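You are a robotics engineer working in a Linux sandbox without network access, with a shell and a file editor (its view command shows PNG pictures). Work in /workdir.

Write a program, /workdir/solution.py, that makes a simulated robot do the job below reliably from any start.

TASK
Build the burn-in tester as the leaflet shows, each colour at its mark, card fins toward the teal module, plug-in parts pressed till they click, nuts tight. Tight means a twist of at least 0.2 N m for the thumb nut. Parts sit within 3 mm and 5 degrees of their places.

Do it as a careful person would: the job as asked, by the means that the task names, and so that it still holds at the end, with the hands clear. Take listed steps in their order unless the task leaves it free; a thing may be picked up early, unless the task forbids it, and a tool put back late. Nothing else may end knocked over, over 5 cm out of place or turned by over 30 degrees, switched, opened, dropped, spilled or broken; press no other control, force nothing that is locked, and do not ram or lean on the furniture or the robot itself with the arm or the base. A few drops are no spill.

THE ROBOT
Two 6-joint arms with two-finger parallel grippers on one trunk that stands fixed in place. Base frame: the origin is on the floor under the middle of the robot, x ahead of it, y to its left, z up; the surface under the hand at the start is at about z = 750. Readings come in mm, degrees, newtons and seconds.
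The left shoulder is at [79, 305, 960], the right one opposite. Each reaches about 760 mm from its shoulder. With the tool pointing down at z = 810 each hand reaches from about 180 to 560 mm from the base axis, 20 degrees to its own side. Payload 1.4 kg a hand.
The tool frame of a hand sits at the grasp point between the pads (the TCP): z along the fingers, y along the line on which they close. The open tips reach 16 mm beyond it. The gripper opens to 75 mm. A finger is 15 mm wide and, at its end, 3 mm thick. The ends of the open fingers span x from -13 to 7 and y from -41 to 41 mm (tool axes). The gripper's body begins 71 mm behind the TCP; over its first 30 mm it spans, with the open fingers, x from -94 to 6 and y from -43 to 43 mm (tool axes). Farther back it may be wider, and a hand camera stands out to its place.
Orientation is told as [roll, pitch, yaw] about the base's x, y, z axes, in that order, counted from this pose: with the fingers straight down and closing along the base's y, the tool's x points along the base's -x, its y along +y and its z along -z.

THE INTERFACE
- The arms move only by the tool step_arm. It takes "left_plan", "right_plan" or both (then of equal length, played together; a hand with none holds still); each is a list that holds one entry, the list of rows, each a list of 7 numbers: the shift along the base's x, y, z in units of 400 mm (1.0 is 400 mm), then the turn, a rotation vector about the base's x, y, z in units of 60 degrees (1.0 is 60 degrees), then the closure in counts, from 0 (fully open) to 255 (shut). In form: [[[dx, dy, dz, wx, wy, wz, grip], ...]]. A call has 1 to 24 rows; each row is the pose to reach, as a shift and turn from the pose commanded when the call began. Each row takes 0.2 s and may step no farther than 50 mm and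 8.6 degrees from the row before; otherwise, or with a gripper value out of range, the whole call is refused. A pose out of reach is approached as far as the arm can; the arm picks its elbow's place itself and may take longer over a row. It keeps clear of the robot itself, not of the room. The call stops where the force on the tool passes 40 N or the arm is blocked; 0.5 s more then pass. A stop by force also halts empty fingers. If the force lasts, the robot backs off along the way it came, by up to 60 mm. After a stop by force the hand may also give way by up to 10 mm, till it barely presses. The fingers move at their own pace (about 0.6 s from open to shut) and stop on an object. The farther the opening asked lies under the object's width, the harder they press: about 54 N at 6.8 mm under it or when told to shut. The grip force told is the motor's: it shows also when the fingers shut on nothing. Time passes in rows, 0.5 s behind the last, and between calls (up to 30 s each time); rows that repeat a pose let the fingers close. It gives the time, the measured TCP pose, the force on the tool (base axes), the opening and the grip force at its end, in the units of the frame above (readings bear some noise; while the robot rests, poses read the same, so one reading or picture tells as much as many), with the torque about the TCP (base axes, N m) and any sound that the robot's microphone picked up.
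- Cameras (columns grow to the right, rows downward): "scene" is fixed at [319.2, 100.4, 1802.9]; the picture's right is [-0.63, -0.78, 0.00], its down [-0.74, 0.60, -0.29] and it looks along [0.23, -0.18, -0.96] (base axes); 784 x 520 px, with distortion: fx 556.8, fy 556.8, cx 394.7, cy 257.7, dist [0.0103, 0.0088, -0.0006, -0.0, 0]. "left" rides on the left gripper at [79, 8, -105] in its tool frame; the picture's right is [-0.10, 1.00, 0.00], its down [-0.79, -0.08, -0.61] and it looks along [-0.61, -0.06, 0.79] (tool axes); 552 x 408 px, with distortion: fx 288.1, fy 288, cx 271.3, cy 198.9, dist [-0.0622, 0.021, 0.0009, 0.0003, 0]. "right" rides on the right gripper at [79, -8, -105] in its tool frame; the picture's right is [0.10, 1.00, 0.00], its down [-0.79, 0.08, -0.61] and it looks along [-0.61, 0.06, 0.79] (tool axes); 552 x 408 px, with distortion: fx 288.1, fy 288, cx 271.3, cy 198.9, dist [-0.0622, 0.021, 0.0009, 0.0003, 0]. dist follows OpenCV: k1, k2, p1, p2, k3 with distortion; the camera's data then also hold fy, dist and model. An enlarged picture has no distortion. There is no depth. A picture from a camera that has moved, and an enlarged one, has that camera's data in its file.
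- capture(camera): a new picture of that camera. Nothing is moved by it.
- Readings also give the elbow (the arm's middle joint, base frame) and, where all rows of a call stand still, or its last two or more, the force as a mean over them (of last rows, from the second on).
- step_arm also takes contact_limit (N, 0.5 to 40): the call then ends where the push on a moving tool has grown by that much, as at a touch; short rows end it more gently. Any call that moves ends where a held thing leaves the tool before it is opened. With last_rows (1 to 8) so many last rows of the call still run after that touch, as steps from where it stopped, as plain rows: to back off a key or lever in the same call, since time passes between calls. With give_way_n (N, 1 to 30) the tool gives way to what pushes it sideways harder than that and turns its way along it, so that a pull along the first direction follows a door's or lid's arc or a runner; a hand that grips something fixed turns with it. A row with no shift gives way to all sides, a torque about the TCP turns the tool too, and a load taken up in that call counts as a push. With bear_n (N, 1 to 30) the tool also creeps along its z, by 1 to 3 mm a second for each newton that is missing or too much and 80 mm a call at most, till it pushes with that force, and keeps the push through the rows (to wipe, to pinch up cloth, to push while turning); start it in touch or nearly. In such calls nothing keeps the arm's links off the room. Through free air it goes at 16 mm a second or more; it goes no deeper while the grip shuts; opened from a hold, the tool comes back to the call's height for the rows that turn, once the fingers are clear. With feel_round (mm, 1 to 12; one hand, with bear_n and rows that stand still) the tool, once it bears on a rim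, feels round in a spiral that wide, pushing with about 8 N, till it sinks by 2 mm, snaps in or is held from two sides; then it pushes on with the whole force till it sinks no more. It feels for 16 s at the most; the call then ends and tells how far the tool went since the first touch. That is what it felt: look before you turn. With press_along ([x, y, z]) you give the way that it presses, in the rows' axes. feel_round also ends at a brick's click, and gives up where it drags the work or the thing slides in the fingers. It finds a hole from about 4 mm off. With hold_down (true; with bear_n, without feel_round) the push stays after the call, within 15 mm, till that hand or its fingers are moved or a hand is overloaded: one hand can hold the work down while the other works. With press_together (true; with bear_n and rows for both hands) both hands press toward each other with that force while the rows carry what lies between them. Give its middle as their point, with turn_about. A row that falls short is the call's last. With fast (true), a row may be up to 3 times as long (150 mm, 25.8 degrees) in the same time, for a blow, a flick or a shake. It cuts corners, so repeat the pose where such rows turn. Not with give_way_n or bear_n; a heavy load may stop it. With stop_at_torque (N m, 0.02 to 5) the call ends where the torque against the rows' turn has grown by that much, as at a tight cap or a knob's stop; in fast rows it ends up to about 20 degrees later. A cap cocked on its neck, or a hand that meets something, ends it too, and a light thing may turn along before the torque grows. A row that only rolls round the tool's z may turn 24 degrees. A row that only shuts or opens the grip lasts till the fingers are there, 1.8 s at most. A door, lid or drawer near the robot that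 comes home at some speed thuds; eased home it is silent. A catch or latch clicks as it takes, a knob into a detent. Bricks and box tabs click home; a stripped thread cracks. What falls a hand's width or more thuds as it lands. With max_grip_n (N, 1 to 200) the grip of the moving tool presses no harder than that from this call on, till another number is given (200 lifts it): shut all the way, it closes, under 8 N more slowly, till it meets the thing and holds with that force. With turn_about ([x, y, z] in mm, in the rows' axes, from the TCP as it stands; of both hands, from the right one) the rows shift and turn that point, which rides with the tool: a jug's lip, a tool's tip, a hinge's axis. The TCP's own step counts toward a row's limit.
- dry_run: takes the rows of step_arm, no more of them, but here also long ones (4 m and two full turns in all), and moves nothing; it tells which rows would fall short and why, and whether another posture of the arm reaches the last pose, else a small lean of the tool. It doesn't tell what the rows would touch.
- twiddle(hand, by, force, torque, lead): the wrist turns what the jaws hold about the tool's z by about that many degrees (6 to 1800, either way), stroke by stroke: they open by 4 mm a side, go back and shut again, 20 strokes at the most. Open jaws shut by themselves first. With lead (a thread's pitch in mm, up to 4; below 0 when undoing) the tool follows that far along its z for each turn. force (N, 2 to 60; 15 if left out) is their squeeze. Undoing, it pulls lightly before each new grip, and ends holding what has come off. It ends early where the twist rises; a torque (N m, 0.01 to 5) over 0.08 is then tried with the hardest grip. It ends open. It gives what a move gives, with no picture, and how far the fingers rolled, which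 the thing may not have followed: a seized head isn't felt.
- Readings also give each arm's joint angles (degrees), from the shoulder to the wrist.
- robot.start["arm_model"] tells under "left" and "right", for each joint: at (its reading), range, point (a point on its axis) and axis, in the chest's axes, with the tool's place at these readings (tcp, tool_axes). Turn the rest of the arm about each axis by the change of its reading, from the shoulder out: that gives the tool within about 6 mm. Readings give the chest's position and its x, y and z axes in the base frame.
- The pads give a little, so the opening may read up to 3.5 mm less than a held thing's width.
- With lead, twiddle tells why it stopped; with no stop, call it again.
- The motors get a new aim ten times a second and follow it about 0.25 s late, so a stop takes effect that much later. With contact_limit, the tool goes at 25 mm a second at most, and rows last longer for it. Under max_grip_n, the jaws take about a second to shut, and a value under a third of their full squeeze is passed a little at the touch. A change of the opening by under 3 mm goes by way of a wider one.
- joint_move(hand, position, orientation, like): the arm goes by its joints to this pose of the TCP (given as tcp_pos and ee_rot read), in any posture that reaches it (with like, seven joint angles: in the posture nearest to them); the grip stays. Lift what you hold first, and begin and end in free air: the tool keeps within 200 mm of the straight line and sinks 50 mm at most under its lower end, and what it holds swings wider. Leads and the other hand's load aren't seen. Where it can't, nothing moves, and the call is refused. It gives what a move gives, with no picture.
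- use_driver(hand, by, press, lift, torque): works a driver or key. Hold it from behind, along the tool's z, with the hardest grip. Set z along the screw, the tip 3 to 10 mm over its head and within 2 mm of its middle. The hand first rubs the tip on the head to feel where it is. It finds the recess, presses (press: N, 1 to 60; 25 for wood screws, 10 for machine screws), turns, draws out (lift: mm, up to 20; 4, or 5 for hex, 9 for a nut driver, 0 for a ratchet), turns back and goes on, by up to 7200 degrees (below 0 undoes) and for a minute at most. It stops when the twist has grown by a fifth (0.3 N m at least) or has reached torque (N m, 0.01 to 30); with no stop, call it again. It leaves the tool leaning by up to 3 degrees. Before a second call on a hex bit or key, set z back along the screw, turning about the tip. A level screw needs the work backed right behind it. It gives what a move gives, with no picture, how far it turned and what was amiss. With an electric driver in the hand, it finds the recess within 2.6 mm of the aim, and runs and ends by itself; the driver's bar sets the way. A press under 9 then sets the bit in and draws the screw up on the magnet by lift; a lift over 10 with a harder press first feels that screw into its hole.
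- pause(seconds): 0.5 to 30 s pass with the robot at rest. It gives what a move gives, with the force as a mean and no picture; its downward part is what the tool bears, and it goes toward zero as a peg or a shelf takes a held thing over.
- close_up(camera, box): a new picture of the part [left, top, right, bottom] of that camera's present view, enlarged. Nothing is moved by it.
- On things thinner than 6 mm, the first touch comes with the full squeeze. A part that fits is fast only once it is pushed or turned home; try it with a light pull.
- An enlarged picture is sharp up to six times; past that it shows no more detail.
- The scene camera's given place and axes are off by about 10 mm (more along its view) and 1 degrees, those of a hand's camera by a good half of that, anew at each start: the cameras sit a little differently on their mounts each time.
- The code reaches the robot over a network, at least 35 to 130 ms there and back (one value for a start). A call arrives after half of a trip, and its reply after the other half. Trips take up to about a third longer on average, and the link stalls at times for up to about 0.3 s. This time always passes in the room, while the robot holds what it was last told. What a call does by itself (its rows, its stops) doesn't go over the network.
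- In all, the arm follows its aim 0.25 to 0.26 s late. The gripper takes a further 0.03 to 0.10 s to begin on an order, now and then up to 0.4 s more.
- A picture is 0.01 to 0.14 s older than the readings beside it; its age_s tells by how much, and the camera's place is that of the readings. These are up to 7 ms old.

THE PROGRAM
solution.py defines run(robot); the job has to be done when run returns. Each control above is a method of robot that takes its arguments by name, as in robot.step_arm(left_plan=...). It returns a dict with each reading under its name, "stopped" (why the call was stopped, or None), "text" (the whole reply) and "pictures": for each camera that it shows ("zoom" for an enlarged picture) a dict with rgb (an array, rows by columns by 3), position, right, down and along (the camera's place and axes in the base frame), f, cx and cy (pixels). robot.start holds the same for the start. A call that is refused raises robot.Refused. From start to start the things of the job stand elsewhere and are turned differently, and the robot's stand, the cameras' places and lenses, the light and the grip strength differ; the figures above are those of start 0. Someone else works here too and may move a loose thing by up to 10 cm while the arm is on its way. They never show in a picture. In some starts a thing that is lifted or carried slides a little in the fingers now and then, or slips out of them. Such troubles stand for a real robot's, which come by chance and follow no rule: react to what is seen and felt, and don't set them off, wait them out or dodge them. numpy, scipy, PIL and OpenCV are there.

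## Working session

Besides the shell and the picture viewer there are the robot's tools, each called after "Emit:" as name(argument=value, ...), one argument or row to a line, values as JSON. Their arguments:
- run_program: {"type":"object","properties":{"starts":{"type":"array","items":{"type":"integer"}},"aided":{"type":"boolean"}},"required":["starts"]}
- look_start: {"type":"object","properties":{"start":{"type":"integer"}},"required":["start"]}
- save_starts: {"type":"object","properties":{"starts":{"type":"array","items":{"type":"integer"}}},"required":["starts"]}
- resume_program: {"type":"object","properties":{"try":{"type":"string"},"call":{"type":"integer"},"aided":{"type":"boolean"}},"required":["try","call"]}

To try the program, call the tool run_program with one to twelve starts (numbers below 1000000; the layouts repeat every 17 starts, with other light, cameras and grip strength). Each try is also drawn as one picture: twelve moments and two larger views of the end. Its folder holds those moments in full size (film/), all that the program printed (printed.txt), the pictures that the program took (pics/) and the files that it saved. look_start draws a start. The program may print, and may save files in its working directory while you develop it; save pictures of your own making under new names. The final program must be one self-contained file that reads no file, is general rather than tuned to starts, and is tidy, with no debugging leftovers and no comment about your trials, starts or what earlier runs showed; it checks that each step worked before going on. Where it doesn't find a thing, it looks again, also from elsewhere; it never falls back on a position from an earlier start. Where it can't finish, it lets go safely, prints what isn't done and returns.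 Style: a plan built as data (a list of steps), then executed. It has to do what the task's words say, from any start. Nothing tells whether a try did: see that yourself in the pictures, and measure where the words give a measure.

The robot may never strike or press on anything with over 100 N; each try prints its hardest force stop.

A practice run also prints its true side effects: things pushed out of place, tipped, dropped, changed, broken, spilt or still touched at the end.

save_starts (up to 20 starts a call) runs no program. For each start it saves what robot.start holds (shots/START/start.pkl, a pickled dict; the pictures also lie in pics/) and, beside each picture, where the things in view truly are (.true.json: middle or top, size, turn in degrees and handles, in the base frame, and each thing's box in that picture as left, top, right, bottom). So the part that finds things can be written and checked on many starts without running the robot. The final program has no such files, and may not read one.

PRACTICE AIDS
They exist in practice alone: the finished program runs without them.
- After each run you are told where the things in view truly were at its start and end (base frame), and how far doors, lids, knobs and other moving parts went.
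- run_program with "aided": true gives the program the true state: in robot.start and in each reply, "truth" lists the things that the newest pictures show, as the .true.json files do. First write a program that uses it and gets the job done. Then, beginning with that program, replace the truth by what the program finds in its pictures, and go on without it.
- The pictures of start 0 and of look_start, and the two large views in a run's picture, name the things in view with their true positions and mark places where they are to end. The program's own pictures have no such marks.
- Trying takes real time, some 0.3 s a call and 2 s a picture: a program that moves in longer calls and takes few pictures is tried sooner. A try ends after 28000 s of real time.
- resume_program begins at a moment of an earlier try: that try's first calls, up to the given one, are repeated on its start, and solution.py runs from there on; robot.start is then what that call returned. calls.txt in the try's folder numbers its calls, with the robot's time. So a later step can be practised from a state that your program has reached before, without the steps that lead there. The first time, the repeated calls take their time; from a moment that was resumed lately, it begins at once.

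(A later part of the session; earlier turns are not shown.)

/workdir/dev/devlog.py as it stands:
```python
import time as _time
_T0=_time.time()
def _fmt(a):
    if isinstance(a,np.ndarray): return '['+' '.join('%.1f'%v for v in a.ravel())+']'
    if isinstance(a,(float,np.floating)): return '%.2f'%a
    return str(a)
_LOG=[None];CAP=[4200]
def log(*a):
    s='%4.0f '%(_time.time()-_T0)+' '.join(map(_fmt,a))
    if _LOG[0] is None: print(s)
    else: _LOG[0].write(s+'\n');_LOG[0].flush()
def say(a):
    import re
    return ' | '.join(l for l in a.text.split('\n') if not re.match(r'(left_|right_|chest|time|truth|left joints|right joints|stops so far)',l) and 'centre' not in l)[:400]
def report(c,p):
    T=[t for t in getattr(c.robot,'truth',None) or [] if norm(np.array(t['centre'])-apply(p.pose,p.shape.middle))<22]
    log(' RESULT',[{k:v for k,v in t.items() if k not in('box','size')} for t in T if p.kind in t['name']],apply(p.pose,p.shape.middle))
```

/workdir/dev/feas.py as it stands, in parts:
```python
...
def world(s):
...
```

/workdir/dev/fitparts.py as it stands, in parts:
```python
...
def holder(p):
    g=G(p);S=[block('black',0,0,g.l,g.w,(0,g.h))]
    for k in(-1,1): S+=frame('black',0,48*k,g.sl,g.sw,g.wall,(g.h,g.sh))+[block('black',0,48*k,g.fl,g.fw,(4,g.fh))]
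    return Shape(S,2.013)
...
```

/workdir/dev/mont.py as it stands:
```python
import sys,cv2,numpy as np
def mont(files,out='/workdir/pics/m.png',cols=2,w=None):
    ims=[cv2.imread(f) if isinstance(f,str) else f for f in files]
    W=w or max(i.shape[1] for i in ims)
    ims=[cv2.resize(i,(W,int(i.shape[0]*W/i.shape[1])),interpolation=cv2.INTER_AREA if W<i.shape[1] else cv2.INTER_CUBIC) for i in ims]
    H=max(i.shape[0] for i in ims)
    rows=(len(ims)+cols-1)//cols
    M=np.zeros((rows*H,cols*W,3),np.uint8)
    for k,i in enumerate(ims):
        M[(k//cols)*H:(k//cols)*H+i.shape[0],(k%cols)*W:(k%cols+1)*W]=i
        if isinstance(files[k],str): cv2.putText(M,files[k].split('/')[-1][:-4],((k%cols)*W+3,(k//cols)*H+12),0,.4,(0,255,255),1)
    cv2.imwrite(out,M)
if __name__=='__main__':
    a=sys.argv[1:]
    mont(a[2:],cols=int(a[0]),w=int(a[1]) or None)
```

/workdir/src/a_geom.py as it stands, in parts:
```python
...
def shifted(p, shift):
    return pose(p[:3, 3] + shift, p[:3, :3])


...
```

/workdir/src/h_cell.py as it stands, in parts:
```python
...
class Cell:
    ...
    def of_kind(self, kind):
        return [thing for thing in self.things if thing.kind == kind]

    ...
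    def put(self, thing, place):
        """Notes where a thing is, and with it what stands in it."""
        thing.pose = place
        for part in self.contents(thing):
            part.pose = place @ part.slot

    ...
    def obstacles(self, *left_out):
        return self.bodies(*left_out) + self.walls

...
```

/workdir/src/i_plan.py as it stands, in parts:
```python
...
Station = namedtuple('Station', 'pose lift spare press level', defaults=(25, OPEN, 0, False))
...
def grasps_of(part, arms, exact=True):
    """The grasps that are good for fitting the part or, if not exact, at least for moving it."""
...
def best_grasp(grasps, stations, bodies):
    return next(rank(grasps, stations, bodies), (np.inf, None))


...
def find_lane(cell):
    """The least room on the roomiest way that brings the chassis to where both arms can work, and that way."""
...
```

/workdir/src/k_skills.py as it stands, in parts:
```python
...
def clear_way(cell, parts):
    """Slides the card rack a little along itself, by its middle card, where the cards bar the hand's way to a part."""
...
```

```bash
cd /workdir; cat src/j_survey.py
```

```text
# ---------------------------------------------------------------- finding things on the table

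BENCH = np.array([(200, -600), (850, 440)])
LOOKS = {'pcb': 'pcb', 'black': 'dark', 'card': 'dark', 'teal': 'teal', 'grey': 'grey', 'steel': 'grey',
         'blue': 'blue', 'brass': 'brass', **dict.fromkeys(('purple', 'red', 'orange', 'yellow', 'green'), 'gaudy')}
MISTAKEN = {'navy': ('blue', 'dark', 'grey'), 'black': ('grey',), 'post': ('grey',), 'pcb': ('gaudy', 'teal'), 'teal': ('gaudy',),
            'yellow': ('brass',), 'orange': ('brass',), 'brass': ('gaudy',)}  # what else a paint may pass for
CHASSIS_VIEWS = ((-190, 110, 140, -35, 5), (-70, 130, 150, -60, 25), (-130, 20, 130, 10, 25))  # x, y, z, yaw, tilt
BORNE_OUT = 0.6  # how much its edges have to add to the least match of a thing's colours
FAIR, SURE = 1.9, 2.7  # how well a fallen part has to match to count as found, and to end the search at once


def colour_maps(view):
    """For each way that a thing can look, how much each pixel of the view looks that way."""
    hue, saturation, value = np.moveaxis(cv2.cvtColor(view.smooth / 255, cv2.COLOR_RGB2HSV), 2, 0)

    def ramp(values, zero, one):
        return np.clip((values - zero) / (one - zero), 0, 1)

    def near(wanted, width):
        return ramp(np.abs(wrap(hue - wanted)), 1.5 * width, width)

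    wooden = (near(42, 18) > 0.5) & (saturation > 0.1) & (value > 0.35)
    tint, light = (np.median(channel[wooden]) if wooden.any() else 1.0 for channel in (saturation, value))
    vivid, bright, glare = ramp(saturation, 0.28, 0.45) * ramp(value, 0.1, 0.2), value / light, ramp(value, 0.9, 0.97)
    maps = {'pcb': near(140, 22) * vivid, 'teal': near(180, 13) * vivid, 'blue': near(225, 14) * ramp(saturation, 0.4, 0.55),
            'gaudy': ramp(saturation - near(42, 18) * (tint - 0.1), 0.2, 0.35) * ramp(bright, 0.35, 0.55) * (1 - near(205, 30)),
            'dark': ramp(bright, 0.6, 0.45) * ramp(saturation * bright, 0.22, 0.14),
            'grey': np.maximum(near(215, 50), ramp(saturation, 0.12, 0.06) * (1 - glare))
            * ramp(saturation, 0.38, 0.28) * ramp(bright, 0.35, 0.5),
            'brass': near(42, 12) * ramp(saturation, tint + 0.1, tint + 0.2) * ramp(bright, 1.0, 0.85)}
    maps['wood'] = near(42, 18) * ramp(saturation + 0.05 * glare, 0.04, 0.1) * ramp(bright, 0.45, 0.65) * (1 - maps['brass'])
    return {name: m.astype(np.float32) for name, m in maps.items()}


def paint_over(view, bodies, corner, size):
    """Which paint (1 + its index) covers each pixel of a window of the view."""
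    canvas, solids = np.zeros(size[::-1], np.uint8), []
    ring = np.array([(np.cos(a), np.sin(a), z) for a in np.arange(12) * np.pi / 6 for z in (-1, 1)])
    for shape, place in bodies:
        for lo, hi, axis, paint in zip(shape.lo, shape.hi, shape.axis, shape.paint):
            points = apply(place, (lo + hi) / 2 + (ring if axis == 2 else CUBE) * (hi - lo) / 2)
            solids.append((points[:, 2].max(), paint, points))
    for _, paint, points in sorted(solids, key=lambda solid: solid[0]):
        outline = cv2.convexHull(np.rint(8 * (view.project(points) - corner)).astype(np.int32))
        cv2.fillConvexPoly(canvas, outline, int(paint) + 1, shift=3)
    return canvas


def match_colours(view, maps, bodies, place, slack):
    """Slides the bodies (given in the frame of place) by up to slack mm to where the colours suit them best."""
    placed = [(shape, place @ offset) for shape, offset in bodies]
    pixels = view.project(np.concatenate([apply(p, shape.corners) for shape, p in placed]))
    scale = view.f / norm(place[:3, 3] - view.pose[:3, 3])
    rim, slack = int(6 * scale) + 1, int(slack * scale) + 1
    corner = pixels.min(0).astype(int) - rim
    size = np.minimum(pixels.max(0).astype(int) + rim + 1 - corner, 2 * view.size)
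    canvas = paint_over(view, placed, corner, size)
    halo = cv2.dilate(canvas, np.ones((2 * rim - 1,) * 2, np.uint8)) > 0
    halo &= canvas == 0
    weights = {'wood': 0.4 * halo / max(halo.sum(), 1)}
    for index in np.unique(canvas[canvas > 0]):
        look = LOOKS.get(PAINTS[index - 1])
        if look:
            weights[look] = weights.get(look, 0) + (canvas == index)
    total = sum(np.sqrt(w.sum()) for look, w in weights.items() if look != 'wood') + 1e-6
    score = 0
    for look, weight in weights.items():
        if look != 'wood':
            weight = np.sqrt(weight.sum()) / total * (weight / weight.sum() - 0.5 * halo / max(halo.sum(), 1))
        window = cv2.warpAffine(maps[look], np.c_[np.eye(2), slack - corner], tuple(map(int, size + 2 * slack)))
        score = score + cv2.matchTemplate(window, weight.astype(np.float32), cv2.TM_CCORR)
    _, best, _, spot = cv2.minMaxLoc(score)
    middle = apply(placed[0][1], placed[0][0].middle)
    return best / 1.4, shifted(place, view.on_plane(view.project(middle) + spot - slack, middle[2])[0] - middle)


def seeds(view, maps, thing, count):
    """Places where a patch like the thing stands out most."""
    looks, width, height = thing.cue[:3]
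    scale = view.f / norm(view.pose[:3, 3] - (550, -100, TABLE))
    blur, found = max(0.8, width * scale / 3), []
    image = sum(maps[look] for look in looks or [LOOKS.get(thing.paint, 'grey')])
    image = cv2.GaussianBlur(image, (0, 0), blur) - 0.8 * cv2.blur(image, (int(9 * blur),) * 2)
    for _ in range(count):
        _, peak, _, spot = cv2.minMaxLoc(image)
        if peak > 0.04:
            cv2.circle(image, spot, int(max(width, 25) * scale), 0, -1)
            found.append(view.on_plane(np.array(spot, float), TABLE + height)[0, :2])
    return found


def bench_maps(view):
    """The colour maps of a whole view, without what lies beyond the bench and bulky things that reach into it."""
    maps = colour_maps(view)
    area = np.zeros_like(view.blind)
    corners = view.project([(x, y, TABLE) for x in BENCH[:, 0] for y in BENCH[:, 1]])
    cv2.fillConvexPoly(area, cv2.convexHull(np.clip(corners, -9999, 9999).astype(np.int32)), 1)
    radius = 65 * view.f / norm(view.pose[:3, 3] - (550, -100, TABLE))
    foreign = cv2.blur(maps['wood'] + maps['pcb'], (int(radius / 2),) * 2) < 0.5
    cores = cv2.connectedComponents((cv2.distanceTransform(foreign.astype(np.uint8), cv2.DIST_L2, 5) > radius).astype(np.uint8))[1]
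    outlying = np.isin(cores, cores[(area == 0) & (cores > 0)])
    bulky = cv2.distanceTransform(1 - outlying.astype(np.uint8), cv2.DIST_L2, 5) < radius + 2
    return {look: image * (area & ~bulky & (view.blind == 0)) for look, image in maps.items()}


def erase(view, maps, bodies):
    """Takes things that are accounted for out of the maps."""
    covered = cv2.dilate(paint_over(view, bodies, (0, 0), view.size), np.ones((3, 3), np.uint8)) > 0
    for look, image in maps.items():
        image[covered] = 0.7 * (look == 'wood')


def best_matches(view, maps, bodies, places, slack, count=1):
    """Score and pose of the few best matches that are turned clearly otherwise than each other."""
    found = []
    for score, place in sorted((match_colours(view, maps, bodies, place, slack) for place in places), key=itemgetter(0), reverse=True):
        if len(found) < count and all(norm(rotvec(place @ inv(other))) > 30 for _, other in found):
            found.append((score, place))
    return found


def locate(cell, thing, look, view, maps, spread=(2, 2, 1.5, 0.3, 0.3, 3)):
    """The pose of a thing, with what stands in it, at the likeliest spot that a close-up bears out; and that close-up."""
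    bodies = [(thing.shape, np.eye(4))] + [(part.shape, part.slot) for part in cell.contents(thing)]
    shape, cue, before = joined(bodies), thing.cue, 0.0 if thing.pose is None else yaw_of(thing.pose)
    yaws = np.arange(-84, 90, 12) * (thing.kind != 'nut')
    spots = seeds(view, maps, thing, 9) + thing.traces
    options = [best_matches(view, maps, bodies, [flat(*spot, yaw) for yaw in set(yaws)], cue.slack)[0] for spot in spots]
    if thing.pose is not None:
        score, place = match_colours(view, maps, bodies, thing.pose, 8)
        options.append((score + 0.08, place))
    best = 0.0, None
    for rough, spot in sorted(options, key=itemgetter(0), reverse=True)[:3]:
        if rough < 0.3 or best[0] > rough + 0.55:
            break
        close = look(apply(spot, shape.middle + CUBE * ((shape.high - shape.low) / 2 + 25)))
        turns = set(yaws / 3) if max(shape.high) > 65 else set(yaws) | set(yaws + 6 * yaws.any())
        for score, place in best_matches(close, colour_maps(close), bodies, [turned(spot, yaw) for yaw in turns], 12, 3):
            if score < cue.least or score < best[0] - 0.9:
                break
            fit = search_shape([close], shape, place, scatter(spread), good=0.6, tries=5)
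            for slip in cue.slips if fit.merit < 0.8 else ():
                other = search_shape([close], shape, place @ pose(Y * slip), scatter(spread), good=0.6, tries=3)
                fit = other if other.merit > max(0.7, fit.merit + 0.15) else fit
            log('  locate', thing.name, rough, score, fit.share, fit.count, fit.merit, between(flat(0, 0), fit.pose))
            keep('locate ' + thing.name, close, bodies=[(shape, fit.pose)])
            place = turned(fit.pose, 180 * round((before - yaw_of(fit.pose)) / 180))
            best = max(best, (score + fit.merit, (place, close)), key=itemgetter(0))
    return best[1] if best[0] > cue.least + BORNE_OUT else (None, None)


def misfit(paint, colour):
    """How far a colour's hue is from the paint's; a colour that is not a number has no say."""
    return np.nan_to_num(norm(np.divide(COLOURS[paint], sum(COLOURS[paint])) - colour / (colour.sum() + 1)))


def best_order(paints, colours):
    """The order of the paints that suits the colours best."""
    return min(permutations(paints), key=lambda order: sum(map(misfit, order, colours)))


def wrong_paint(view, part, place):
    """True if the top of the part at this place shows the colour of another of its kind."""
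    top = part.core + np.mgrid[-0.35:0.36:0.35, -0.35:0.36:0.35, 0.5:1].reshape(3, -1).T * (part.shape.hi[0] - part.shape.lo[0])
    colour = typical(view.colours(apply(place, top), [(part.shape, place)]))
    return any(misfit(paint, colour) < misfit(part.paint, colour) - 0.04 for paint in KIT_PAINTS.get(part.kind, ()))


def typical(colours):
    """The median of those colours that are numbers."""
    return np.ma.median(np.ma.masked_invalid(colours), axis=0).filled(np.nan)


def sort_contents(cell, holder, view):
    """Tells by their colours which part stands in which of a holder's slots; false if the view shows too few of them."""
    parts = cell.contents(holder)
    if len({part.paint for part in parts}) < 2:
        return True
    slots = [part.slot for part in parts]
    colours = view.colours(np.array([apply(part.pose, Z * part.shape.high[2]) for part in parts]), [])
    for slot, paint in zip(slots, best_order([part.paint for part in parts], colours)):
        part = next(part for part in parts if part.paint == paint)
        parts.remove(part)
        part.slot = slot
    cell.put(holder, holder.pose)
    return np.isnan(colours[:, 0]).sum() < 2


def search(cell, look, things, known):
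    """Looks for the things with one camera; gives those that it did not find."""
    view, missing = look(), []
    maps = bench_maps(view)
    keep('whole', view)
    erase(view, maps, [t.body for lead in known for t in (lead, *cell.contents(lead))])
    for thing in things:
        place, close = locate(cell, thing, look, view, maps)
        if place is None:
            missing.append(thing)
            continue
        level = flat(*place[:2, 3], yaw_of(place) * (thing.kind != 'nut'))
        if thing is not cell.chassis:
            cell.put(thing, level)
            if not sort_contents(cell, thing, close):
                missing.append(thing)
        elif norm(between(thing.pose, level) * (1, 1, 0, 0, 0, 2)) > 7:
            cell.put(thing, level)
            cell.loosen_chassis(5, 1.5)
        erase(view, maps, [t.body for t in (thing, *cell.contents(thing))])
    return missing


def lookouts(cell):
    """Gives one way of looking over the bench after another, and takes a hand to where it looks from."""
    cell.park()
    if cell.scene_serves:
        yield cell.overview
    for x, y, yaw, tilt in ((340, 260, 0, 15), (470, 260, 15, 15), (260, 300, 0, 0), (300, 200, 50, 5)):
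        for arm, side in ((cell.arms['right'], -1), (cell.arms['left'], 1)):
            cell.park(arm)
            arm.travel(arm.eased(pose((x, side * y, TABLE + 270), aim(-side * yaw, tilt))))
            yield arm.look


def unexplained(view, maps, bodies):
    """The colour maps, damped wherever the bodies account for a look."""
    canvas = paint_over(view, bodies, (0, 0), view.size)
    rim = np.ones((3 + 2 * int(view.f / norm(view.pose[:3, 3] - (450, 0, TABLE))),) * 2, np.uint8)
    for look, image in maps.items():
        own = np.isin(canvas, [1 + k for k, paint in enumerate(PAINTS) if look in (LOOKS.get(paint), *MISTAKEN.get(paint, ()))])
        image[cv2.dilate(own.astype(np.uint8), rim) > 0] *= 0.35
    return maps


def likely_spots(cell, part, look):
    """Where a fallen part seems to lie in one camera's view, the likeliest spot first."""
    view, known, bodies = look(), cell.bodies(part), [(part.shape, np.eye(4))]
    maps, reach = unexplained(view, bench_maps(view), known), norm(part.shape.high - part.shape.low) / 2
    keep('whole for ' + part.name, view, others=known)

    def matched(view, maps, spot, step, slack):
        places = [flat(*spot, yaw, TABLE + 5) @ lie for lie in part.lies for yaw in range(0, 360, step)]
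        score, place = best_matches(view, maps, bodies, places, slack)[0]
        middle = apply(place, part.shape.middle)
        return score - min(0.25, min(norm(middle[:2] - trace) for trace in part.traces) / 1000), middle

    options = [matched(view, maps, spot, 20, reach) for spot in seeds(view, maps, part, 8) + part.traces]
    found = []
    for _, spot in sorted(options, key=itemgetter(0), reverse=True):
        if len(found) < 4 and all(norm(spot - other) > reach for _, other in found):
            close = look(spot + CUBE * (reach + 60, reach + 60, 0))
            found.append(matched(close, unexplained(close, colour_maps(close), known), spot[:2], 12, 15))
    log(' spots', part.name, *[x for option in found for x in option])
    return [spot for score, spot in sorted(found, key=itemgetter(0), reverse=True) if score > 0.1]


def crossing(views, points):
    """The point nearest to the lines from each view's camera through its point, and how far it is from them."""
    eyes = [view.pose[:3, 3] for view in views]
    across = [np.eye(3) - np.outer(point - eye, point - eye) / norm(point - eye) ** 2 for eye, point in zip(eyes, points)]
    middle = np.linalg.solve(sum(across) + 1e-3 * np.eye(3), sum((a + 1e-3 * np.eye(3) / 2) @ point for a, point in zip(across, points)))
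    return middle, sum(norm(a @ (middle - point)) for a, point in zip(across, points))


def match_anyhow(part, views, spot, known):
    """How well a part that lies anyhow near the spot matches two views, and its pose."""
    shape, reach = part.shape, norm(part.shape.high - part.shape.low) / 2
    maps = [unexplained(view, colour_maps(view), known) for view in views]

    def matched(turn, spot, slack):
        place = pose(spot, turn) @ pose(-shape.middle)
        scores, places = zip(*(match_colours(view, m, [(shape, np.eye(4))], place, slack) for view, m in zip(views, maps)))
        middle, miss = crossing(views, [apply(place, shape.middle) for place in places])
        return sum(scores) - miss / (4 * reach), turn, middle

    turns = [rot(Z * yaw) @ lie[:3, :3] for lie in part.lies for yaw in range(0, 360, 10)]
    turns += list(Rotation.random(400, random_state=0).as_matrix())
    spot = max((matched(turn, spot, 30) for turn in turns[::9]), key=itemgetter(0))[2]
    leaders, rng = [], np.random.default_rng(0)
    for option in sorted((matched(turn, spot, 5 + reach / 3) for turn in turns), key=itemgetter(0), reverse=True):
        turn = part.handiest(pose(turn=option[1]))
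        if all(norm(rotvec(turn @ inv(other))) > 25 for other, _ in leaders):
            leaders.append((turn, option))
        if len(leaders) == 6:
            break
    best = 0.0, None
    for _, option in leaders:
        for spread in np.geomspace(10, 2, 40):
            option = max(option, matched(rot(rng.normal(0, spread, 3)) @ option[1], option[2], 4), key=itemgetter(0))
        score, place = option[0], pose(option[2], option[1]) @ pose(-shape.middle)
        covariance = scatter((2, 2, 2, 4, 4, 4), place, place @ pose(shape.middle))
        fits = [search_shape([view], shape, place, covariance, known, tries=4) for view in views]
        twist = between(fits[0].pose, fits[1].pose)
        middle = crossing(views, [apply(fit.pose, shape.middle) for fit in fits])[0]
        place = pose(middle, rot(twist[3:] / 2) @ fits[0].pose[:3, :3]) @ pose(-shape.middle)
        unsupported = abs(clearance(apply(place, shape.points), known))
        merit = score + fits[0].share + fits[1].share - norm(twist[3:]) / 50 - min(0.5, max(0.0, unsupported - 2) / 10)
        log('  anyhow', part.name, merit, score, fits[0].share, fits[1].share, twist, between(flat(0, 0), place))
        if clearance(apply(place, [part.core]), known) > 0:
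            best = max(best, (merit, place), key=itemgetter(0))
    return best


def right_way_up(part, view, place):
    """The pose, but turned over for a nut that lies flat if the ring of its collar, seen from above, tells otherwise."""
    face = apply(place, part.core) + 5 * Z
    sight, angles = view.pose[:3, 3] - face, np.radians(np.arange(0, 360, 10))
    pixels = view.project(face + np.arange(5.5, 10.6, 0.5)[:, None, None] * np.c_[np.cos(angles), np.sin(angles), 0 * angles])
    if part.kind != 'nut' or abs(place[2, 2]) < 0.9 or sight[2] < 0.6 * norm(sight) or not view.sees(pixels).all():
        return place
    light = view.sample(pixels).sum(2)
    ringed = np.median(np.abs(np.diff(light, axis=0)).sum(0)) / light.mean()
    log('  ringed', ringed, place[2, 2], sight[2] / norm(sight))
    return place @ part.spun(OVER) if (ringed > 0.36 if place[2, 2] > 0 else ringed < 0.24) else place


def examine(cell, part, spot):
    """Looks at a spot from two sides with the nearer hand; gives how well a fallen part matches there, and its pose."""
    arm, views = min(cell.arms.values(), key=lambda arm: norm(spot[:2] - arm.chain.base)), []
    dx, dy = spot[:2] - arm.chain.base
    cell.park(arm)
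    arm.opening = OPEN
    for side in (-45, 45):
        turn = aim(np.degrees(np.arctan2(dy, dx)) + side, np.clip((np.hypot(dx, dy) - 420) / 6, 0, 45))
        arm.travel(arm.raised(pose(spot, turn) @ pose(-Z * 140)))
        views.append(arm.look(spot + CUBE * (20 + norm(part.shape.high - part.shape.low)) * (1, 1, 0.3), 6))
        keep('examine ' + part.name, views[-1], arm, spot=spot, others=cell.bodies(part), truth=getattr(cell.robot, 'truth', None))
    merit, place = match_anyhow(part, views, spot, cell.bodies(part))
    for view in views if merit else ():
        place = right_way_up(part, view, place)
    return merit, place


def sight_anyhow(cell, part, look):
    """How well a part that may lie anyhow matches at the likeliest spots of one camera's view, and its pose."""
    best = 0.0, None
    for spot in likely_spots(cell, part, look)[:3]:
        if best[0] < SURE:
            best = max(best, examine(cell, part, spot), key=itemgetter(0))
    return best[0], best[1] if best[1] is None else part.settled(part.handiest(best[1]))


def rested(shape, place, bodies):
    """The pose in which a flat thing comes to rest on the bodies and the table when it is let down at this place."""
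    level, (x, y, _) = flat(*place[:2, 3], yaw_of(place)), shape.high - 1
    underside = np.mgrid[-x:x:9j, -y:y:60j, 0:1].reshape(3, -1).T
    sky = apply(level, Z * 20000)
    rays = (apply(level, underside) - sky) / 20000
    depths = [other.cast(apply(inv(at), sky), rays @ at[:3, :3])[0] for other, at in bodies]
    heights = np.maximum(20000 - np.min(depths, axis=0), 0)
    across, along, height = linprog(Z, -(underside + Z), -heights, bounds=(None, None)).x
    return level @ pose(Z * height, rot(np.degrees(np.arctan((along, -across, 0)))))


def sight_flat(cell, part, look):
    """How well a part that is too long and flat to tumble matches in one camera's view, and its pose."""
    view, known, fits = look(), cell.bodies(part), []
    keep('whole for ' + part.name, view, others=known)
    seen, close = locate(cell, part, look, view, bench_maps(view), (3, 3, 10, 2, 2, 3))
    if seen is None:
        return 0.0, None
    for height in (0, 6, 12, 30, 50, 70):
        place = pose(close.on_plane(close.project(apply(seen, part.core)), TABLE + height + part.core[2])[0], seen[:3, :3])
        for spread in (2, 1):
            place = rested(part.shape, place, known)
            fit = search_shape([close], part.shape, place, scatter((spread, spread, 0.5, 0.5, 1.5, spread), place), known, tries=2)
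            place = fit.pose
        log('  rested', height, fit.merit, between(flat(0, 0), place))
        fits.append(fit)
    best = max(fits, key=lambda fit: fit.merit - 0.5 * (1 - fit.pose[2, 2]))
    return 3 * best.merit, best.pose


def recover(cell, part):
    """Finds a part that has fallen or been upset."""
    if part.pose is not None:
        part.leave(part.pose, lost=True)
    for look in lookouts(cell):
        merit, place = (sight_flat if part.kind == 'bar' else sight_anyhow)(cell, part, look)
        if merit > FAIR:
            part.pose, part.misses = place, 0
            log(' FOUND', part.name, merit, apply(part.pose, part.shape.middle), part.pose[2, :3])
            return cell.park()
    raise NotFound(f'the {part.name} is nowhere to be seen')


def survey(cell):
    """Finds all that is not in a hand or a holder, from as many places as it takes."""
    free = [thing for thing in cell.things if thing.holder is not cell.chassis and all(thing is not arm.held for arm in cell.arms.values())]
    fallen = [part for part in free if part.misses > (not part.astray)]
    lying = [part for part in free if part.astray and part not in fallen]
    things = [thing for thing in free if thing.holder is None and thing not in fallen + lying]
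    missing = things
    for look in lookouts(cell):
        missing = search(cell, look, missing, [thing for thing in things + lying if thing not in missing])
        if not any(thing.pose is None or thing.grips or cell.contents(thing) for thing in missing):
            break
    for thing in missing:
        if thing.pose is None:
            raise Trouble(f'the {thing.name} is nowhere to be seen')
    for part in fallen:
        recover(cell, part)


def measure_bench(cell):
    """Notes the bench's front edge, and takes its right edge for a wall."""
    arm = cell.arms['right']
    cell.park(arm)
    arm.travel(arm.eased(pose((260, -330, TABLE + 220), aim(0, -10))))
    view = arm.look()
    grid = np.moveaxis(np.mgrid[100:420:4, -760:-100:4, TABLE:TABLE + 1], 0, -1)[:, :, 0]
    pixels = view.project(grid).astype(np.float32)
    shown = view.sees(pixels)
    wood = shown & (cv2.remap(colour_maps(view)['wood'], pixels[..., 0], pixels[..., 1], cv2.INTER_LINEAR) > 0.5)
    cell.front, right = grid[(*(np.argmax(wood.sum(axis) > 0.25 * shown.sum(axis) + 2) for axis in (1, 0)), slice(2))]
    keep('bench', view, arm)
    log('bench', cell.front, right)
    if wood.sum() < 0.2 * shown.sum():
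        raise Trouble('the bench is not to be made out')
    cell.walls = [(Shape([box('grey', (0, 1000), (-300, 0), (0, 500))], 100), flat(0, right - 5))]
    arm.wall = right - 5


def spot_chassis(cell, look):
    """The chassis' pose by a camera whose place is only roughly known, or None."""
    view = look()
    keep('whole for chassis', view)
    spread = (6, 6, 12, 0.8, 0.8, 3) if look == cell.overview else (10, 10, 14, 2.5, 2.5, 3)
    return locate(cell, cell.chassis, look, view, bench_maps(view), spread)[0]


def find_chassis(cell):
    """Finds the chassis, and by it the errors of the arms and the cameras; reads its marks."""
    cell.forget_errors()
    for look in lookouts(cell):
        seen = spot_chassis(cell, look)
        if seen is not None:
            break
    else:
        raise Trouble('the chassis is nowhere to be seen')
    cell.scene_serves = look == cell.overview
    cell.put(cell.chassis, flat(*seen[:2, 3], yaw_of(seen)))
    cell.loosen_chassis(*((10, 1) if cell.scene_serves else (25, 3)))
    colours = {kind: [] for kind in MARKS}
    for arm, side in ((cell.arms['right'], -1), (cell.arms['left'], 1)):
        cell.park(arm)
        sightings = 0
        for first_least, (x, y, z, yaw, tilt) in product((0.84, 0.72), CHASSIS_VIEWS):
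            if sightings == 3:
                break
            arm.travel(arm.eased(cell.chassis.pose @ pose((x, side * y, z), aim(side * yaw, tilt)), 15))
            if not sightings and not arm.find_fingers():
                continue
            view = arm.look()
            if cell.sight_chassis(arm, view, 0.55 if sightings else first_least):  # all later fits lean on the first
                sightings += 1
                for kind, points in MARKS.items():
                    colours[kind].append(view.colours(apply(cell.chassis.pose, points), [cell.chassis.body]))
        if sightings < 2:
            raise Trouble(f'the {arm.side} hand camera does not make out the chassis')
    for kind, samples in colours.items():
        cell.marks[kind] = best_order(KIT_PAINTS[kind], typical(samples))
    log('marks', cell.marks)
    cell.chassis.shape = chassis_shape(cell.marks)
    if cell.scene_serves:
        cell.park()
        again = spot_chassis(cell, look)
        if again is None or norm(between(seen, again)[:2]) > 6:
            raise Trouble('the chassis has moved')
        cell.scene.pose = cell.chassis.pose @ inv(again) @ cell.scene.pose
    log('chassis', between(flat(0, 0), cell.chassis.pose), between(cell.given_scene, cell.scene.pose))
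```

```bash
cd /workdir; cat > dev/cw.py <<'E'
from feas import *
import lib
def fake(cell,holder,handle,grasp,shift):
    print('   SLIDE',holder.name,handle.name,grasp.arm.side,grasp.tilt,np.round(shift));holder.slid=True;cell.put(holder,shifted(holder.pose,shift))
lib.slide=fake;lib.survey=lambda c:None
for s in map(int,sys.argv[1:]):
    c=world(s);room,way=find_lane(c);c.put(c.chassis,way[-1]);A=list(c.arms.values());t=time.time()
    fans=c.of_kind('fan')
    for p in fans:
        if p.holder is None: print('no holder')
    cost=lambda:[(round(min(999,best_grasp(grasps_of(p,A,False),[Station(p.pose)],c.obstacles(p))[0]))) for p in fans]
    a=cost();lib.clear_way(c,[p for p in fans if p.holder]);lib.clear_way(c,[])
    print(s,a,cost(),'%.0fs'%(time.time()-t),flush=True)
E
(dev/py /workdir/dev/cw.py 0 1 2 3 4 5 6 7 8 > /tmp/a.txt 2>&1 &  dev/py /workdir/dev/cw.py 9 10 11 12 13 14 15 16 > /tmp/b.txt 2>&1; wait); cat /tmp/a.txt /tmp/b.txt
```

```text
0 [6, 15] [6, 15] 0s
1 [3, 5] [3, 5] 0s
2 [10, 24] [10, 24] 0s
3 [29, 51] [29, 51] 2s
4 [9, 9] [9, 9] 0s
5 [3, 11] [3, 11] 0s
6 [14, 21] [14, 21] 1s
7 [9, 12] [9, 12] 0s
8 [11, 11] [11, 11] 0s
9 [15, 14] [15, 14] 1s
   3 way 103.00 38 78.56 left
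   SLIDE card rack red card left 12 [-1. 38.  0.]
10 [67, 36] [23, 36] 3s
11 [16, 14] [16, 14] 1s
12 [12, 12] [12, 12] 0s
13 [15, 10] [15, 10] 0s
14 [16, 16] [16, 16] 0s
15 [7, 12] [7, 12] 0s
16 [10, 18] [10, 18] 0s
```

```bash
cd /workdir; cat src/f_arm.py; cat src/i_plan.py
```

```text
# ---------------------------------------------------------------- one arm

BASE, OFFSETS, MOUNT, SLACK = slice(0, 6), slice(6, 12), slice(12, 18), slice(18, 24)
SAFE_HEIGHT = TABLE + 122
STAND = (190.0, 880.0)  # a hand and its camera have to be farther ahead or higher than this
SILL = (245.0, 105.0)  # nearer than this, a hand has to keep so far from the wall, where a window sill stands out
STRIDE = 38.0
FRICTION = np.array([0.17, 0.35, 0.27, 0.25, 0.28, 0.22])  # degrees by which a moving joint trails its command
BIAS = np.array([4, 4, 4, 1, 1, 1])  # the most by which the hand is taken to sag from its command
STIFFNESS = np.array([1400, 1400, 1400, 180, 180, 180])  # N mm per degree
ERROR_SPREAD = np.r_[3, 3, 4, 0.2, 0.2, 0.2, 1, 2, 3, 4, 4, 4, 2, 2, 2, 0.8, 0.8, 0.8, 0.8, 0.8, 0.8, 0.15, 0.15, 0.15]


class Trouble(Exception):
    """A step did not work out."""


class NotFound(Trouble):
    """A search from all sides has come to nothing."""


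class Arm:
    """One arm and its camera. Its pose is that of the real fingers: the reading plus the estimated errors."""

    def __init__(self, robot, side):
        self.robot, self.side = robot, side
        self.chain = Chain(robot.start['arm_model'][side], np.array([0, 0, 960.0]))
        self.errors = np.zeros(len(ERROR_SPREAD))
        self.travelled, self.clicks, self.barred = 0.0, 0, []
        self.adrift = False  # after a call was cut short, the commanded pose is only roughly known
        self.reading = None
        self.take(robot.start)
        self.command, self.aimed, (self.lead, self.bias), self.wall = self.reading, self.reading, np.zeros((2, 6)), -np.inf
        self.opening, self.held, self.grasp, self.gripped, self.in_hand = self.gap, None, None, None, None
        self.lens = View(robot.start['pictures'][side])
        self.given_camera = inv(self.reading) @ self.lens.pose
        self.camera = self.given_camera

    def take(self, reply):
        turn = Rotation.from_euler('xyz', reply[self.side + '_ee_rot'], degrees=True).as_matrix()
        before, self.reading = self.reading, pose(reply[self.side + '_tcp_pos'], turn @ DOWN)
        if before is not None:
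            self.travelled += norm(between(before, self.reading) * (1, 1, 1, 3, 3, 3))
        self.gap = reply[self.side + '_finger_gap']
        self.force = np.array(reply[self.side + '_contact_force'])
        self.torque = np.array(reply[self.side + '_torque'])
        self.text = reply.get('text', '')
        self.stopped = reply.get('stopped')
        self.clicks += 'snap' in self.text

    def _base(self):
        return nudged(pose((*self.chain.base, 960)), self.errors[BASE]) @ pose((*-self.chain.base, -960))

    def _bent(self, tool, offsets):
        angles = self.chain.inverse(tool)[0]
        return self.chain.forward(angles + offsets)[0] @ inv(self.chain.forward(angles)[0]) @ tool

    def real(self, reading):
        tool = self._base() @ self._bent(reading, self.errors[OFFSETS]) @ nudged(np.eye(4), self.errors[MOUNT])
        return nudged(tool, self.errors[SLACK])

    def nominal(self, tool):
        """The pose that a faultless arm would have at the joint angles of this real pose."""
        return inv(self._base()) @ nudged(tool, -self.errors[SLACK]) @ inv(nudged(np.eye(4), self.errors[MOUNT]))

    def reading_for(self, tool):
        return self._bent(self.nominal(tool), -self.errors[OFFSETS])

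    @property
    def pose(self):
        return self.real(self.reading)

    def room(self, tool):
        """How far the pose is from the limits of the arm's stretch and joints, from the robot's body and from the wall."""
        angles, room = self.chain.inverse(self.nominal(tool))
        if room < 0:
            return room
        angles = angles - self.errors[OFFSETS]
        reading, joints, _ = self.chain.forward(angles)
        bulk = apply(reading, (*HAND_BOUNDS[:2], self.given_camera[:3, 3]))
        body = min(2 * (bulk[:, [0, 2]] - STAND).max(1).min(), np.linalg.norm(bulk - joints[1], axis=1).min() - 80)
        hand = apply(tool, HAND_BOUNDS)[:, :2] - (0, self.wall)
        aside = min(joints[2:, 1].min() - 50 - self.wall, hand[:, 1].min(), (hand - SILL).max(1).min())
        return min(room, self.chain.margin(angles), body, aside)

    def outlines(self):
        """Convex pieces that hold the hand and the arm's links."""
        joints = self.chain.forward(self.chain.inverse(self.reading)[0])[1]
        return [apply(self.pose, gripper_points(self.gap, self.camera)),
                *((joints[link, None] + 48 * CUBE).reshape(-1, 3) for link in ([1, 2], [2, 3], [3, 5]))]

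    def sensitivity(self, point):
        """How the hand's pose, taken about a point, changes with each of the errors."""
        tool, angles = self.pose, self.chain.inverse(self.reading)[0] + self.errors[OFFSETS]
        return np.hstack([lever(pose((*self.chain.base, 960)), point), self.chain.jacobian(angles, point),
                          lever(tool, point), lever(pose(tool[:3, 3]), point)])

    def commands(self, path, stride, turn=7.0, bearing=(0, 0, 0)):
        """Poses to command that lead through the path in spite of the joints' friction, bearing with a force."""
        self.aimed, before, commands = self.reading, self.chain.inverse(self.reading)[0], []
        for goal in map(self.reading_for, path):
            twist = between(self.aimed, goal)
            count = max(1, int(np.ceil(max(norm(twist[:3]) / stride, norm(twist[3:]) / turn))))
            for row in steps(self.aimed, goal, count):
                angles = self.chain.inverse(row)[0]
                self.lead, before = np.clip(self.lead + 2 * (angles - before), -FRICTION, FRICTION), angles
                commands.append(self.strained(row, bearing))
            self.aimed = goal
        return commands

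    def strained(self, reading, force):
        """The command under which the soft joints, held at the reading, bear on the pads with the force."""
        levers = self.chain.jacobian(self.chain.inverse(reading)[0], apply(reading, PAD))[:3]
        return nudged(self._bent(reading, self.lead + np.degrees(levers.T @ force) / STIFFNESS), self.bias)

    def learn_bias(self):
        """Takes the miss of a move through free air into later commands; a large one is put down to the commanded pose."""
        miss = between(self.reading, self.aimed)
        bias = self.bias + 0.6 * miss
        if self.adrift or (np.abs(bias) > BIAS).any():
            log('  resync', self.side, miss, self.bias)
            self.bias, self.adrift = np.zeros(6), False
            self.command = self.strained(self.reading, np.zeros(3))
        else:
            log('  miss', self.side, miss, self.bias)
            self.bias = bias

    def encode(self, commands):
        closure = float(np.clip(255 * (1 - self.opening / OPEN), 0, 255))
        return [[[*map(float, between(self.command, c) / (400, 400, 400, 60, 60, 60)), closure] for c in commands]]

    def move(self, *path, stride=STRIDE, free=True, force=None, **options):
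        """Follows the path in straight lines and ends bearing with the force; false if cut short."""
        if force is None:
            return move_together({self: path}, stride, free, **options)
        commands = self.commands(path, stride)
        return play({self: commands + steps(commands[-1], self.strained(self.reading_for(path[-1]), force), 2)}, **options)

    def push(self, force, goal=None):
        reading = self.reading if goal is None else self.reading_for(goal)
        rows = steps(self.command, self.strained(reading, force), 3)
        done = play({self: rows})
        if not done and not self.stopped:
            self.command = rows[1]
        return done

    def twist(self, torque):
        """Adds so much torque about the upright, in N m, to what the hand bears with."""
        axes = self.chain.jacobian(self.chain.inverse(self.command)[0])[5]
        return play({self: steps(self.command, self._bent(self.command, 1000 * torque * axes / STIFFNESS), 2)})

    def roll(self, path, opening, turn, bearing=(0, 0, 0), **options):
        """Opens or shuts the fingers, then follows a path that mainly turns, by so many degrees a row."""
        self.opening = opening
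        return play({self: [self.command, *self.commands(path, STRIDE, turn + 2, bearing)]}, fast=turn > 7, **options)

    def relax(self):
        """Takes the strain off the hand where it is."""
        self.lead = np.zeros(6)
        self.push(np.zeros(3))

    def grip(self, opening, **options):
        self.opening = opening
        return play({self: [self.command]}, **options)

    def grips(self, width):
        return -3.5 < self.gap - width < 1.5

    def check_held(self):
        if self.held and not self.grips(self.grasp.width):
            part, self.held = self.held, None
            part.leave(self.pose @ self.in_hand, lost=True)
            raise Trouble(f'the {part.name} slipped out of the fingers')

    def sweep(self, start, goal):
        """Poses from start to goal that swing round the shoulder with evenly turning wrist joints."""
        ends = np.array([self.chain.polar(p) for p in (start, goal)])
        change, twist = ends[1] - ends[0], between(start, goal)
        count = 1 + int(max(norm(twist[:3]) / 33, norm(twist[3:]) / 6, np.abs(change[3:]).max() / 7))
        return [self.chain.from_polar(ends[0] + change * (k + 1) / count) for k in range(count)]

    def inward(self, place):
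        """The level direction from a place toward the shoulder."""
        return np.r_[self.chain.base - place[:2, 3], 0] / norm(self.chain.base - place[:2, 3])

    def eased(self, tool, room=12):
        """The pose tipped, or else drawn in or out, as little as it takes to lie well within reach."""
        inward = self.inward(tool)
        for draw in sorted(range(195, -121, -15), key=abs):
            for tip in sorted(range(-30, 31, 2), key=abs):
                eased = nudged(tool, np.r_[draw * inward, tip * np.cross(Z, inward)])
                if self.room(eased) >= room:
                    return eased
        return tool

    def raised(self, tool, over=None):
        """The pose lifted till the hand and what it holds clear everything on the bench, or else the bodies given."""
        points = gripper_points(max(self.opening, self.gap), self.camera)
        if self.held:
            points = np.r_[points, apply(self.in_hand, self.held.shape.points[::5])]
        eased = tool
        for _ in range(3):
            placed = apply(eased, points)
            lift = ((SAFE_HEIGHT if over is None else skyline(placed, over)) - placed[:, 2]).max()
            tool = shifted(tool, Z * max(0.0, lift))
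            eased = self.eased(tool)
        return eased

    def travel(self, goal, over=None):
        """Up, across and down to the goal; no higher than it takes if the bodies to pass over are given."""
        for last_try in (False, True):
            start, end = self.raised(self.pose, over), self.raised(goal, over)
            across = [self.raised(tool if over is None else shifted(tool, -Z * 100), over) for tool in self.sweep(start, end)]
            if self.move(start, *across[:-1], end, goal):
                break
            if self.stopped or last_try:
                self.barred.append(goal)
                raise Trouble(f'the {self.side} arm was stopped on its way')
        if norm(between(self.pose, goal)[:3]) > 6:
            self.move(goal)

    def settle(self, goal, way, within=0.8, tries=3):
        """Arrives at the goal in short steps along the way, and again from there if it misses."""
        for _ in range(tries):
            self.move(shifted(goal, -way), shifted(goal, -way / 2), stride=10)
            self.move(goal)
            if norm(between(self.pose, goal)[:3] * (1, 1, 0.4)) < within:
                break

    def look(self, points=None, zoom=3.0):
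        """A picture from the hand camera, enlarged round the points, with the gripper blanked out."""
        if points is None:
            picture = self.robot.capture(camera=self.side)['pictures'][self.side]
        else:
            self.lens.pose = self.pose @ self.camera
            picture = enlarge(self.robot, self.side, self.lens, points, zoom)
        view = View(picture)
        self.reading = view.pose @ inv(self.given_camera)
        view.pose, view.gap = self.camera, self.gap
        view.blank(gripper_outlines(self.gap))
        view.pose = self.pose @ self.camera
        return view

    def find_fingers(self):
        """Measures where the camera sits by the fingers' outline at two openings; true if it matched."""
        views, self.camera = [], self.given_camera
        for opening in (40.0, OPEN):
            self.grip(opening)
            view = self.look(apply(self.pose, [(6, y, z) for y in (-62, 62) for z in (-25, 30)]))
            view.pose, view.blind = self.given_camera, view.blind * 0
            views.insert(0, view)
        fits = [fit_shape(views[::turn], Fingers, np.eye(4), scatter((10, 10, 10, 0.4, 0.3, 0.4)), (), 60, (12, 8, 5, 3, 2),
                          pose(depth * self.given_camera[:3, 2])) for turn in (1, -1) for depth in (0, -10, 10, -20, 20)]
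        best = max(fits, key=lambda fit: fit.share)
        self.camera = inv(best.pose) @ self.given_camera
        log(self.side, 'fingers', best.share, between(np.eye(4), best.pose))
        return best.share > 0.7


def play(commands, **options):
    """Sends each arm's commands, all arms together; false if a call was cut short."""
    rows = {arm: [] for arm in commands}
    for arm, poses in commands.items():
        for last, goal in zip([arm.command, *poses], poses):
            twist = between(last, goal)
            count = 1 + int(max(norm(twist[:3]) / 48, norm(twist[3:]) / 8.3) / (3 if options.get('fast') else 1))
            rows[arm] += steps(last, goal, count)
    count = max(map(len, rows.values()))
    for first in range(0, count, 24):
        parts = {arm: (r + r[-1:] * (count - len(r)))[first:first + 24] for arm, r in rows.items()}
        reply = next(iter(rows)).robot.step_arm(**{arm.side + '_plan': arm.encode(p) for arm, p in parts.items()}, **options)
        short = bool(reply['stopped']) or 'out of reach' in reply['text']
        for arm, part in parts.items():
            arm.take(reply)
            arm.command = part[-1]
            if short:
                arm.command, arm.bias, arm.adrift = arm.reading, np.zeros(6), True
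            arm.check_held()
        if short:
            return False
    return True


def move_together(paths, stride=STRIDE, free=True, **options):
    """Leads each arm through its path; free says that nothing is touched on the way."""
    arrived = play({arm: arm.commands(path, stride) for arm, path in paths.items()}, **options)
    for arm in paths if arrived and free else ():
        arm.learn_bias()
    return arrived


def enlarge(robot, camera, whole, points, zoom):
    """A close-up of the camera's whole view that holds the points, enlarged by zoom at the most."""
    size, pixels = whole.size, whole.project(points)
    low, high = np.clip(pixels.min(0), 0, size), np.clip(pixels.max(0), 0, size)
    half = size * np.clip(((high - low) / size).max(), 1 / zoom, 1) / 2
    middle = np.clip((low + high) / 2, half, size - half)
    return robot.close_up(camera=camera, box=[int(v) for v in (*(middle - half), *(middle + half))])['pictures']['zoom']


# ---------------------------------------------------------------- choosing grasps

STANDOFF = 55.0
DRAG = 65.0
PINCH = Grip(0, 8.4, 10, 8, 0, -6, (-64, 64))
WORK_X, WORK_Y = 398.0, -45.0  # where the chassis has to stand for upright hands to reach both studs
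STEEP_TILTS = (*range(0, 30, 6), *range(30, 55), 58, 62, 66, 70)

# a pose of a part, how far it is lifted from there, by how much the fingers open there at the most,
# how hard it is pressed there and whether the closing line is levelled for it
Station = namedtuple('Station', 'pose lift spare press level', defaults=(25, OPEN, 0, False))


class Grasp:
    """A pose of the tool in the part's frame; level is that pose once the shut fingers have set the part square."""

    def __init__(self, arm, grip, turn, tilt, cant=0.0, swivel=0.0, rough=False):
        self.arm, self.tilt, self.cant, self.width = arm, tilt, cant, grip.width
        self.rough = rough or bool(cant)  # the fingertips may graze what the part lies on
        self.opening = min(OPEN, grip.width + grip.spare + 0.7 * abs(swivel))
        self.pose, self.level = (pose(Z * grip.height, rot(Z * (grip.yaw + turn + yaw)) @ rot(X * slope) @ aim(0, tilt))
                                 @ pose(Z * (grip.depth - TIP)) for slope, yaw in ((cant, swivel), (0, 0)))
        self.cost = grip.cost + abs(cant) + abs(swivel) + (0 if rough else 0.5 * abs(tilt - 12))

    def like(self, other):
        return self.arm is other.arm and norm(rotvec(self.pose @ inv(other.pose))) < 10

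    def suits(self, lie):
        """Whether the gripper clears the table when the part lies on it that way."""
        tool = flat(0, 0, 0, TABLE + 3 * bool(self.cant)) @ lie @ self.level
        return tool[2, 2] < -0.3 and crowding_cost(self.arm, tool, self.opening, [], -1.5) < np.inf


def grasps_of(part, arms, exact=True):
    """The grasps that are good for fitting the part or, if not exact, at least for moving it."""
    grasps = [Grasp(arm, grip, turn + flip, tilt, cant) for arm in arms for grip in part.grips for turn in part.turns
              for flip in (0, 180) for tilt in (part.tilts if exact else STEEP_TILTS)
              for cant in grip.cants if not (exact and cant)]
    if part.astray and (part.loose or not exact):
        tilts = range(-42, 61, 2) if exact or part.kind == 'bar' else range(-180, 180, 2)
        grasps += [Grasp(arm, shallower, flip, tilt, 0, swivel, True) for arm in arms for grip in part.rescues
                   for shallower in (grip, grip._replace(cost=grip.cost + 12, depth=grip.depth - 2))
                   for flip in (0, 180) for tilt in tilts for swivel in grip.swivels]
    return grasps


def reach_cost(arm, tool, station):
    """How hard it is for the arm to get to the tool's pose, to press there and to get away; infinite if it can't."""
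    room = arm.room(tool) if tool[2, 2] < -0.2 else 0
    least = room if room < 3 else min(room, arm.room(shifted(tool, Z * station.lift)), arm.room(tool @ pose(-Z * STANDOFF)))
    if least < (7 if station.press else 3):
        return np.inf
    pressing = arm.room(arm.real(arm.strained(arm.reading_for(tool), -Z * station.press))) if station.press else room
    barred = sum(norm(between(tool, goal) * (1, 1, 1, 6, 6, 6)) < 100 for goal in arm.barred)
    return max(0.0, 35 - room) ** 2 / 25 + 5 * max(0.0, 10 - least) + max(0.0, -pressing) + 60 * barred


def crowding_cost(arm, tool, opening, bodies, least):
    """How near the gripper comes to other things there and on its way there; infinite if it hits them."""
    points = gripper_points(opening, arm.camera)
    tips = points[:, 2] > -12
    near = clearance(apply(tool, points[tips]), bodies)
    if near <= least:
        return np.inf
    camera = (apply(arm.camera, CAMERA_BOX) - Z * STANDOFF * np.array([0.25, 0.5, 0.75])[:, None, None]).reshape(-1, 3)
    far = clearance(apply(tool, np.r_[points[~tips], camera, points - Z * STANDOFF]), bodies)
    return np.inf if far < 1.5 else 3 * max(0.0, 2.5 - near) + 2 * max(0.0, 10 - far) + 10 * max(0.0, 3 - far)


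def rank(grasps, stations, bodies):
    """Cost and grasp, cheapest first, of those that work at every station."""
    queue = [(grasp.cost, k, 0) for k, grasp in enumerate(grasps)]
    heapq.heapify(queue)
    while queue:
        cost, k, checks = heapq.heappop(queue)
        if checks == 2 * len(stations):
            yield cost, grasps[k]
            continue
        grasp, station = grasps[k], stations[checks % len(stations)]
        tool = station.pose @ (grasp.level if station.level else grasp.pose)
        if checks < len(stations):
            cost += reach_cost(grasp.arm, tool, station)
        else:
            opening = min(grasp.opening, grasp.width + station.spare)
            cost += crowding_cost(grasp.arm, tool, opening, bodies, -2.0 if grasp.cant else -1.0 if grasp.rough else 0.3)
        if cost < np.inf:
            heapq.heappush(queue, (cost, k, checks + 1))


def best_grasp(grasps, stations, bodies):
    return next(rank(grasps, stations, bodies), (np.inf, None))


def workable(grasps, stations, bodies, count, lie):
    """The cheapest few grasps, unlike each other, that suit the lie and work at the stations."""
    found = []
    for _, grasp in rank([grasp for grasp in grasps if grasp.suits(lie)], stations, bodies):
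        if not any(map(grasp.like, found)):
            found.append(grasp)
        if len(found) == count:
            break
    return found


def free_spots(cell, part, lie, near):
    """For each spot on the front of the bench, the nearest first, the part's poses in that lie that have room round them."""
    spots, bodies = np.mgrid[290:561:30, -430:351:30].reshape(2, -1).T, cell.obstacles(part)
    outline = apply(lie, part.shape.corners)
    low, high = outline.min(0) - 28, outline.max(0) + 28
    footprint = np.mgrid[low[0]:high[0]:8j, low[1]:high[1]:12j, 10:11].reshape(3, -1).T
    for spot in sorted(spots, key=lambda spot: norm(spot - near)):
        places = [flat(*spot, yaw) for yaw in range(0, 360, 15)]
        yield [place @ lie for place in places if apply(place, footprint)[:, 0].min() > cell.front + 15
               and clearance(apply(place, footprint), bodies) > 8]


def plan_move(cell, part, lie, firsts, seconds, onward):
    """A first grasp and a place where it lays the part in that lie, for one of the second grasps to take it onward."""
    origin, bodies, best = Station(part.pose), cell.obstacles(part), (np.inf, None, None)
    firsts = workable(firsts, [origin], bodies, 4, lie)
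    if firsts:
        bases = [grasps[0].arm.chain.base for grasps in (firsts, seconds if onward else firsts)]
        least = best_grasp(firsts, [origin], bodies)[0] + best_grasp(seconds, onward, bodies)[0] + 30 * part.astray
        for tried, places in enumerate(free_spots(cell, part, lie, np.mean(bases, axis=0) * (0, 1) + (380, 0))):
            for place in places:
                cost, first = best_grasp(firsts, [origin, Station(shifted(place, Z * 3), level=True)], bodies)
                if cost < best[0]:
                    cost += best_grasp(seconds, [Station(place), *onward], bodies)[0]
                    best = min(best, (cost, first, place), key=itemgetter(0))
            if best[0] < least + 5 + tried / 2:
                break
    return best[1:]


def plan_staging(cell, part, arms, goal):
    """A grasp that takes the part and a place to lay it down, from which it reaches the goal in the fewest further moves."""
    movers, bodies = grasps_of(part, cell.arms.values(), False), cell.obstacles(part)
    wanted, onward = grasps_of(part, arms), [goal]
    lies = dict(enumerate(part.lies if part.astray else part.lies[:not part.loose]))
    while wanted:
        reached = []
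        for key in list(lies):
            seconds = workable(wanted, onward, bodies, 8, lies[key])
            if seconds:
                reached.append(lies.pop(key))
                grasp, place = plan_move(cell, part, reached[-1], movers, seconds, onward)
                if onward and not grasp and part.pose[2, :3] @ reached[-1][2, :3] < 0.9:  # then first into that lie, anywhere
                    grasp, place = plan_move(cell, part, reached[-1], movers, workable(movers, [], bodies, 8, reached[-1]), [])
                if grasp:
                    return grasp, place
        wanted, onward = [grasp for grasp in movers if lies and any(map(grasp.suits, reached))], []
    return None, None


def plan_dragging(cell, nut):
    """A grasp on the rim of an upright nut, with the hand on its side for the sake of reach."""
    grasps = [Grasp(arm, PINCH, turn, 0, cant) for arm in cell.arms.values() for turn in range(0, 360, 4) for cant in PINCH.cants]
    for _, grasp in rank(grasps if nut.pose[2, 2] > 0.99 else [], [Station(nut.pose, 12)], cell.obstacles(nut)):
        way = [shifted(nut.pose, DRAG * share * grasp.arm.inward(nut.pose)) for share in (0.5, 1)]
        if best_grasp([grasp], [Station(place, 12) for place in way], cell.obstacles(nut))[1]:
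            return grasp
    return None


def find_lane(cell):
    """The least room on the roomiest way that brings the chassis to where both arms can work, and that way."""
    chassis = cell.chassis
    (x, y), yaw = chassis.pose[:2, 3], yaw_of(chassis.pose)
    xs, ys = np.linspace(x, WORK_X, int(abs(x - WORK_X) / 10) + 2), y + np.arange(-120, 121, 4.0)
    points = np.concatenate([apply(t.pose, t.shape.points[::3]) for t in cell.things
                             if t.pose is not None and chassis not in (t, t.holder)])
    aside = np.abs(points[:, 1] - ys[:, None]) - chassis.shape.high[1]
    room = np.array([np.maximum(np.abs(points[:, 0] - x) - chassis.shape.high[0], aside).min(1) for x in xs])
    penalty = np.maximum(35 - room, 0) ** 2 / 10 + 20 * np.maximum(8 - room, 0) ** 2
    swerve = np.where(np.abs(ys - ys[:, None]) < 13, (ys - ys[:, None]) ** 2 / 8, np.inf)
    cost, origins = np.where(ys == y, 0, np.inf), []
    for row in penalty[1:]:
        origins.append((cost + swerve).argmin(1))
        cost = (cost + swerve).min(1) + row
    columns = [(cost + 4 * penalty[-1] + (ys - WORK_Y) ** 2 / 100).argmin()]
    for origin in origins[:0:-1]:
        columns.insert(0, origin[columns[0]])
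    way = [flat(*stop) for stop in zip(xs[1:], ys[columns], np.linspace(yaw, 0, len(columns) + 1)[1:])]
    return room[np.arange(1, len(xs)), columns].min(), way
```

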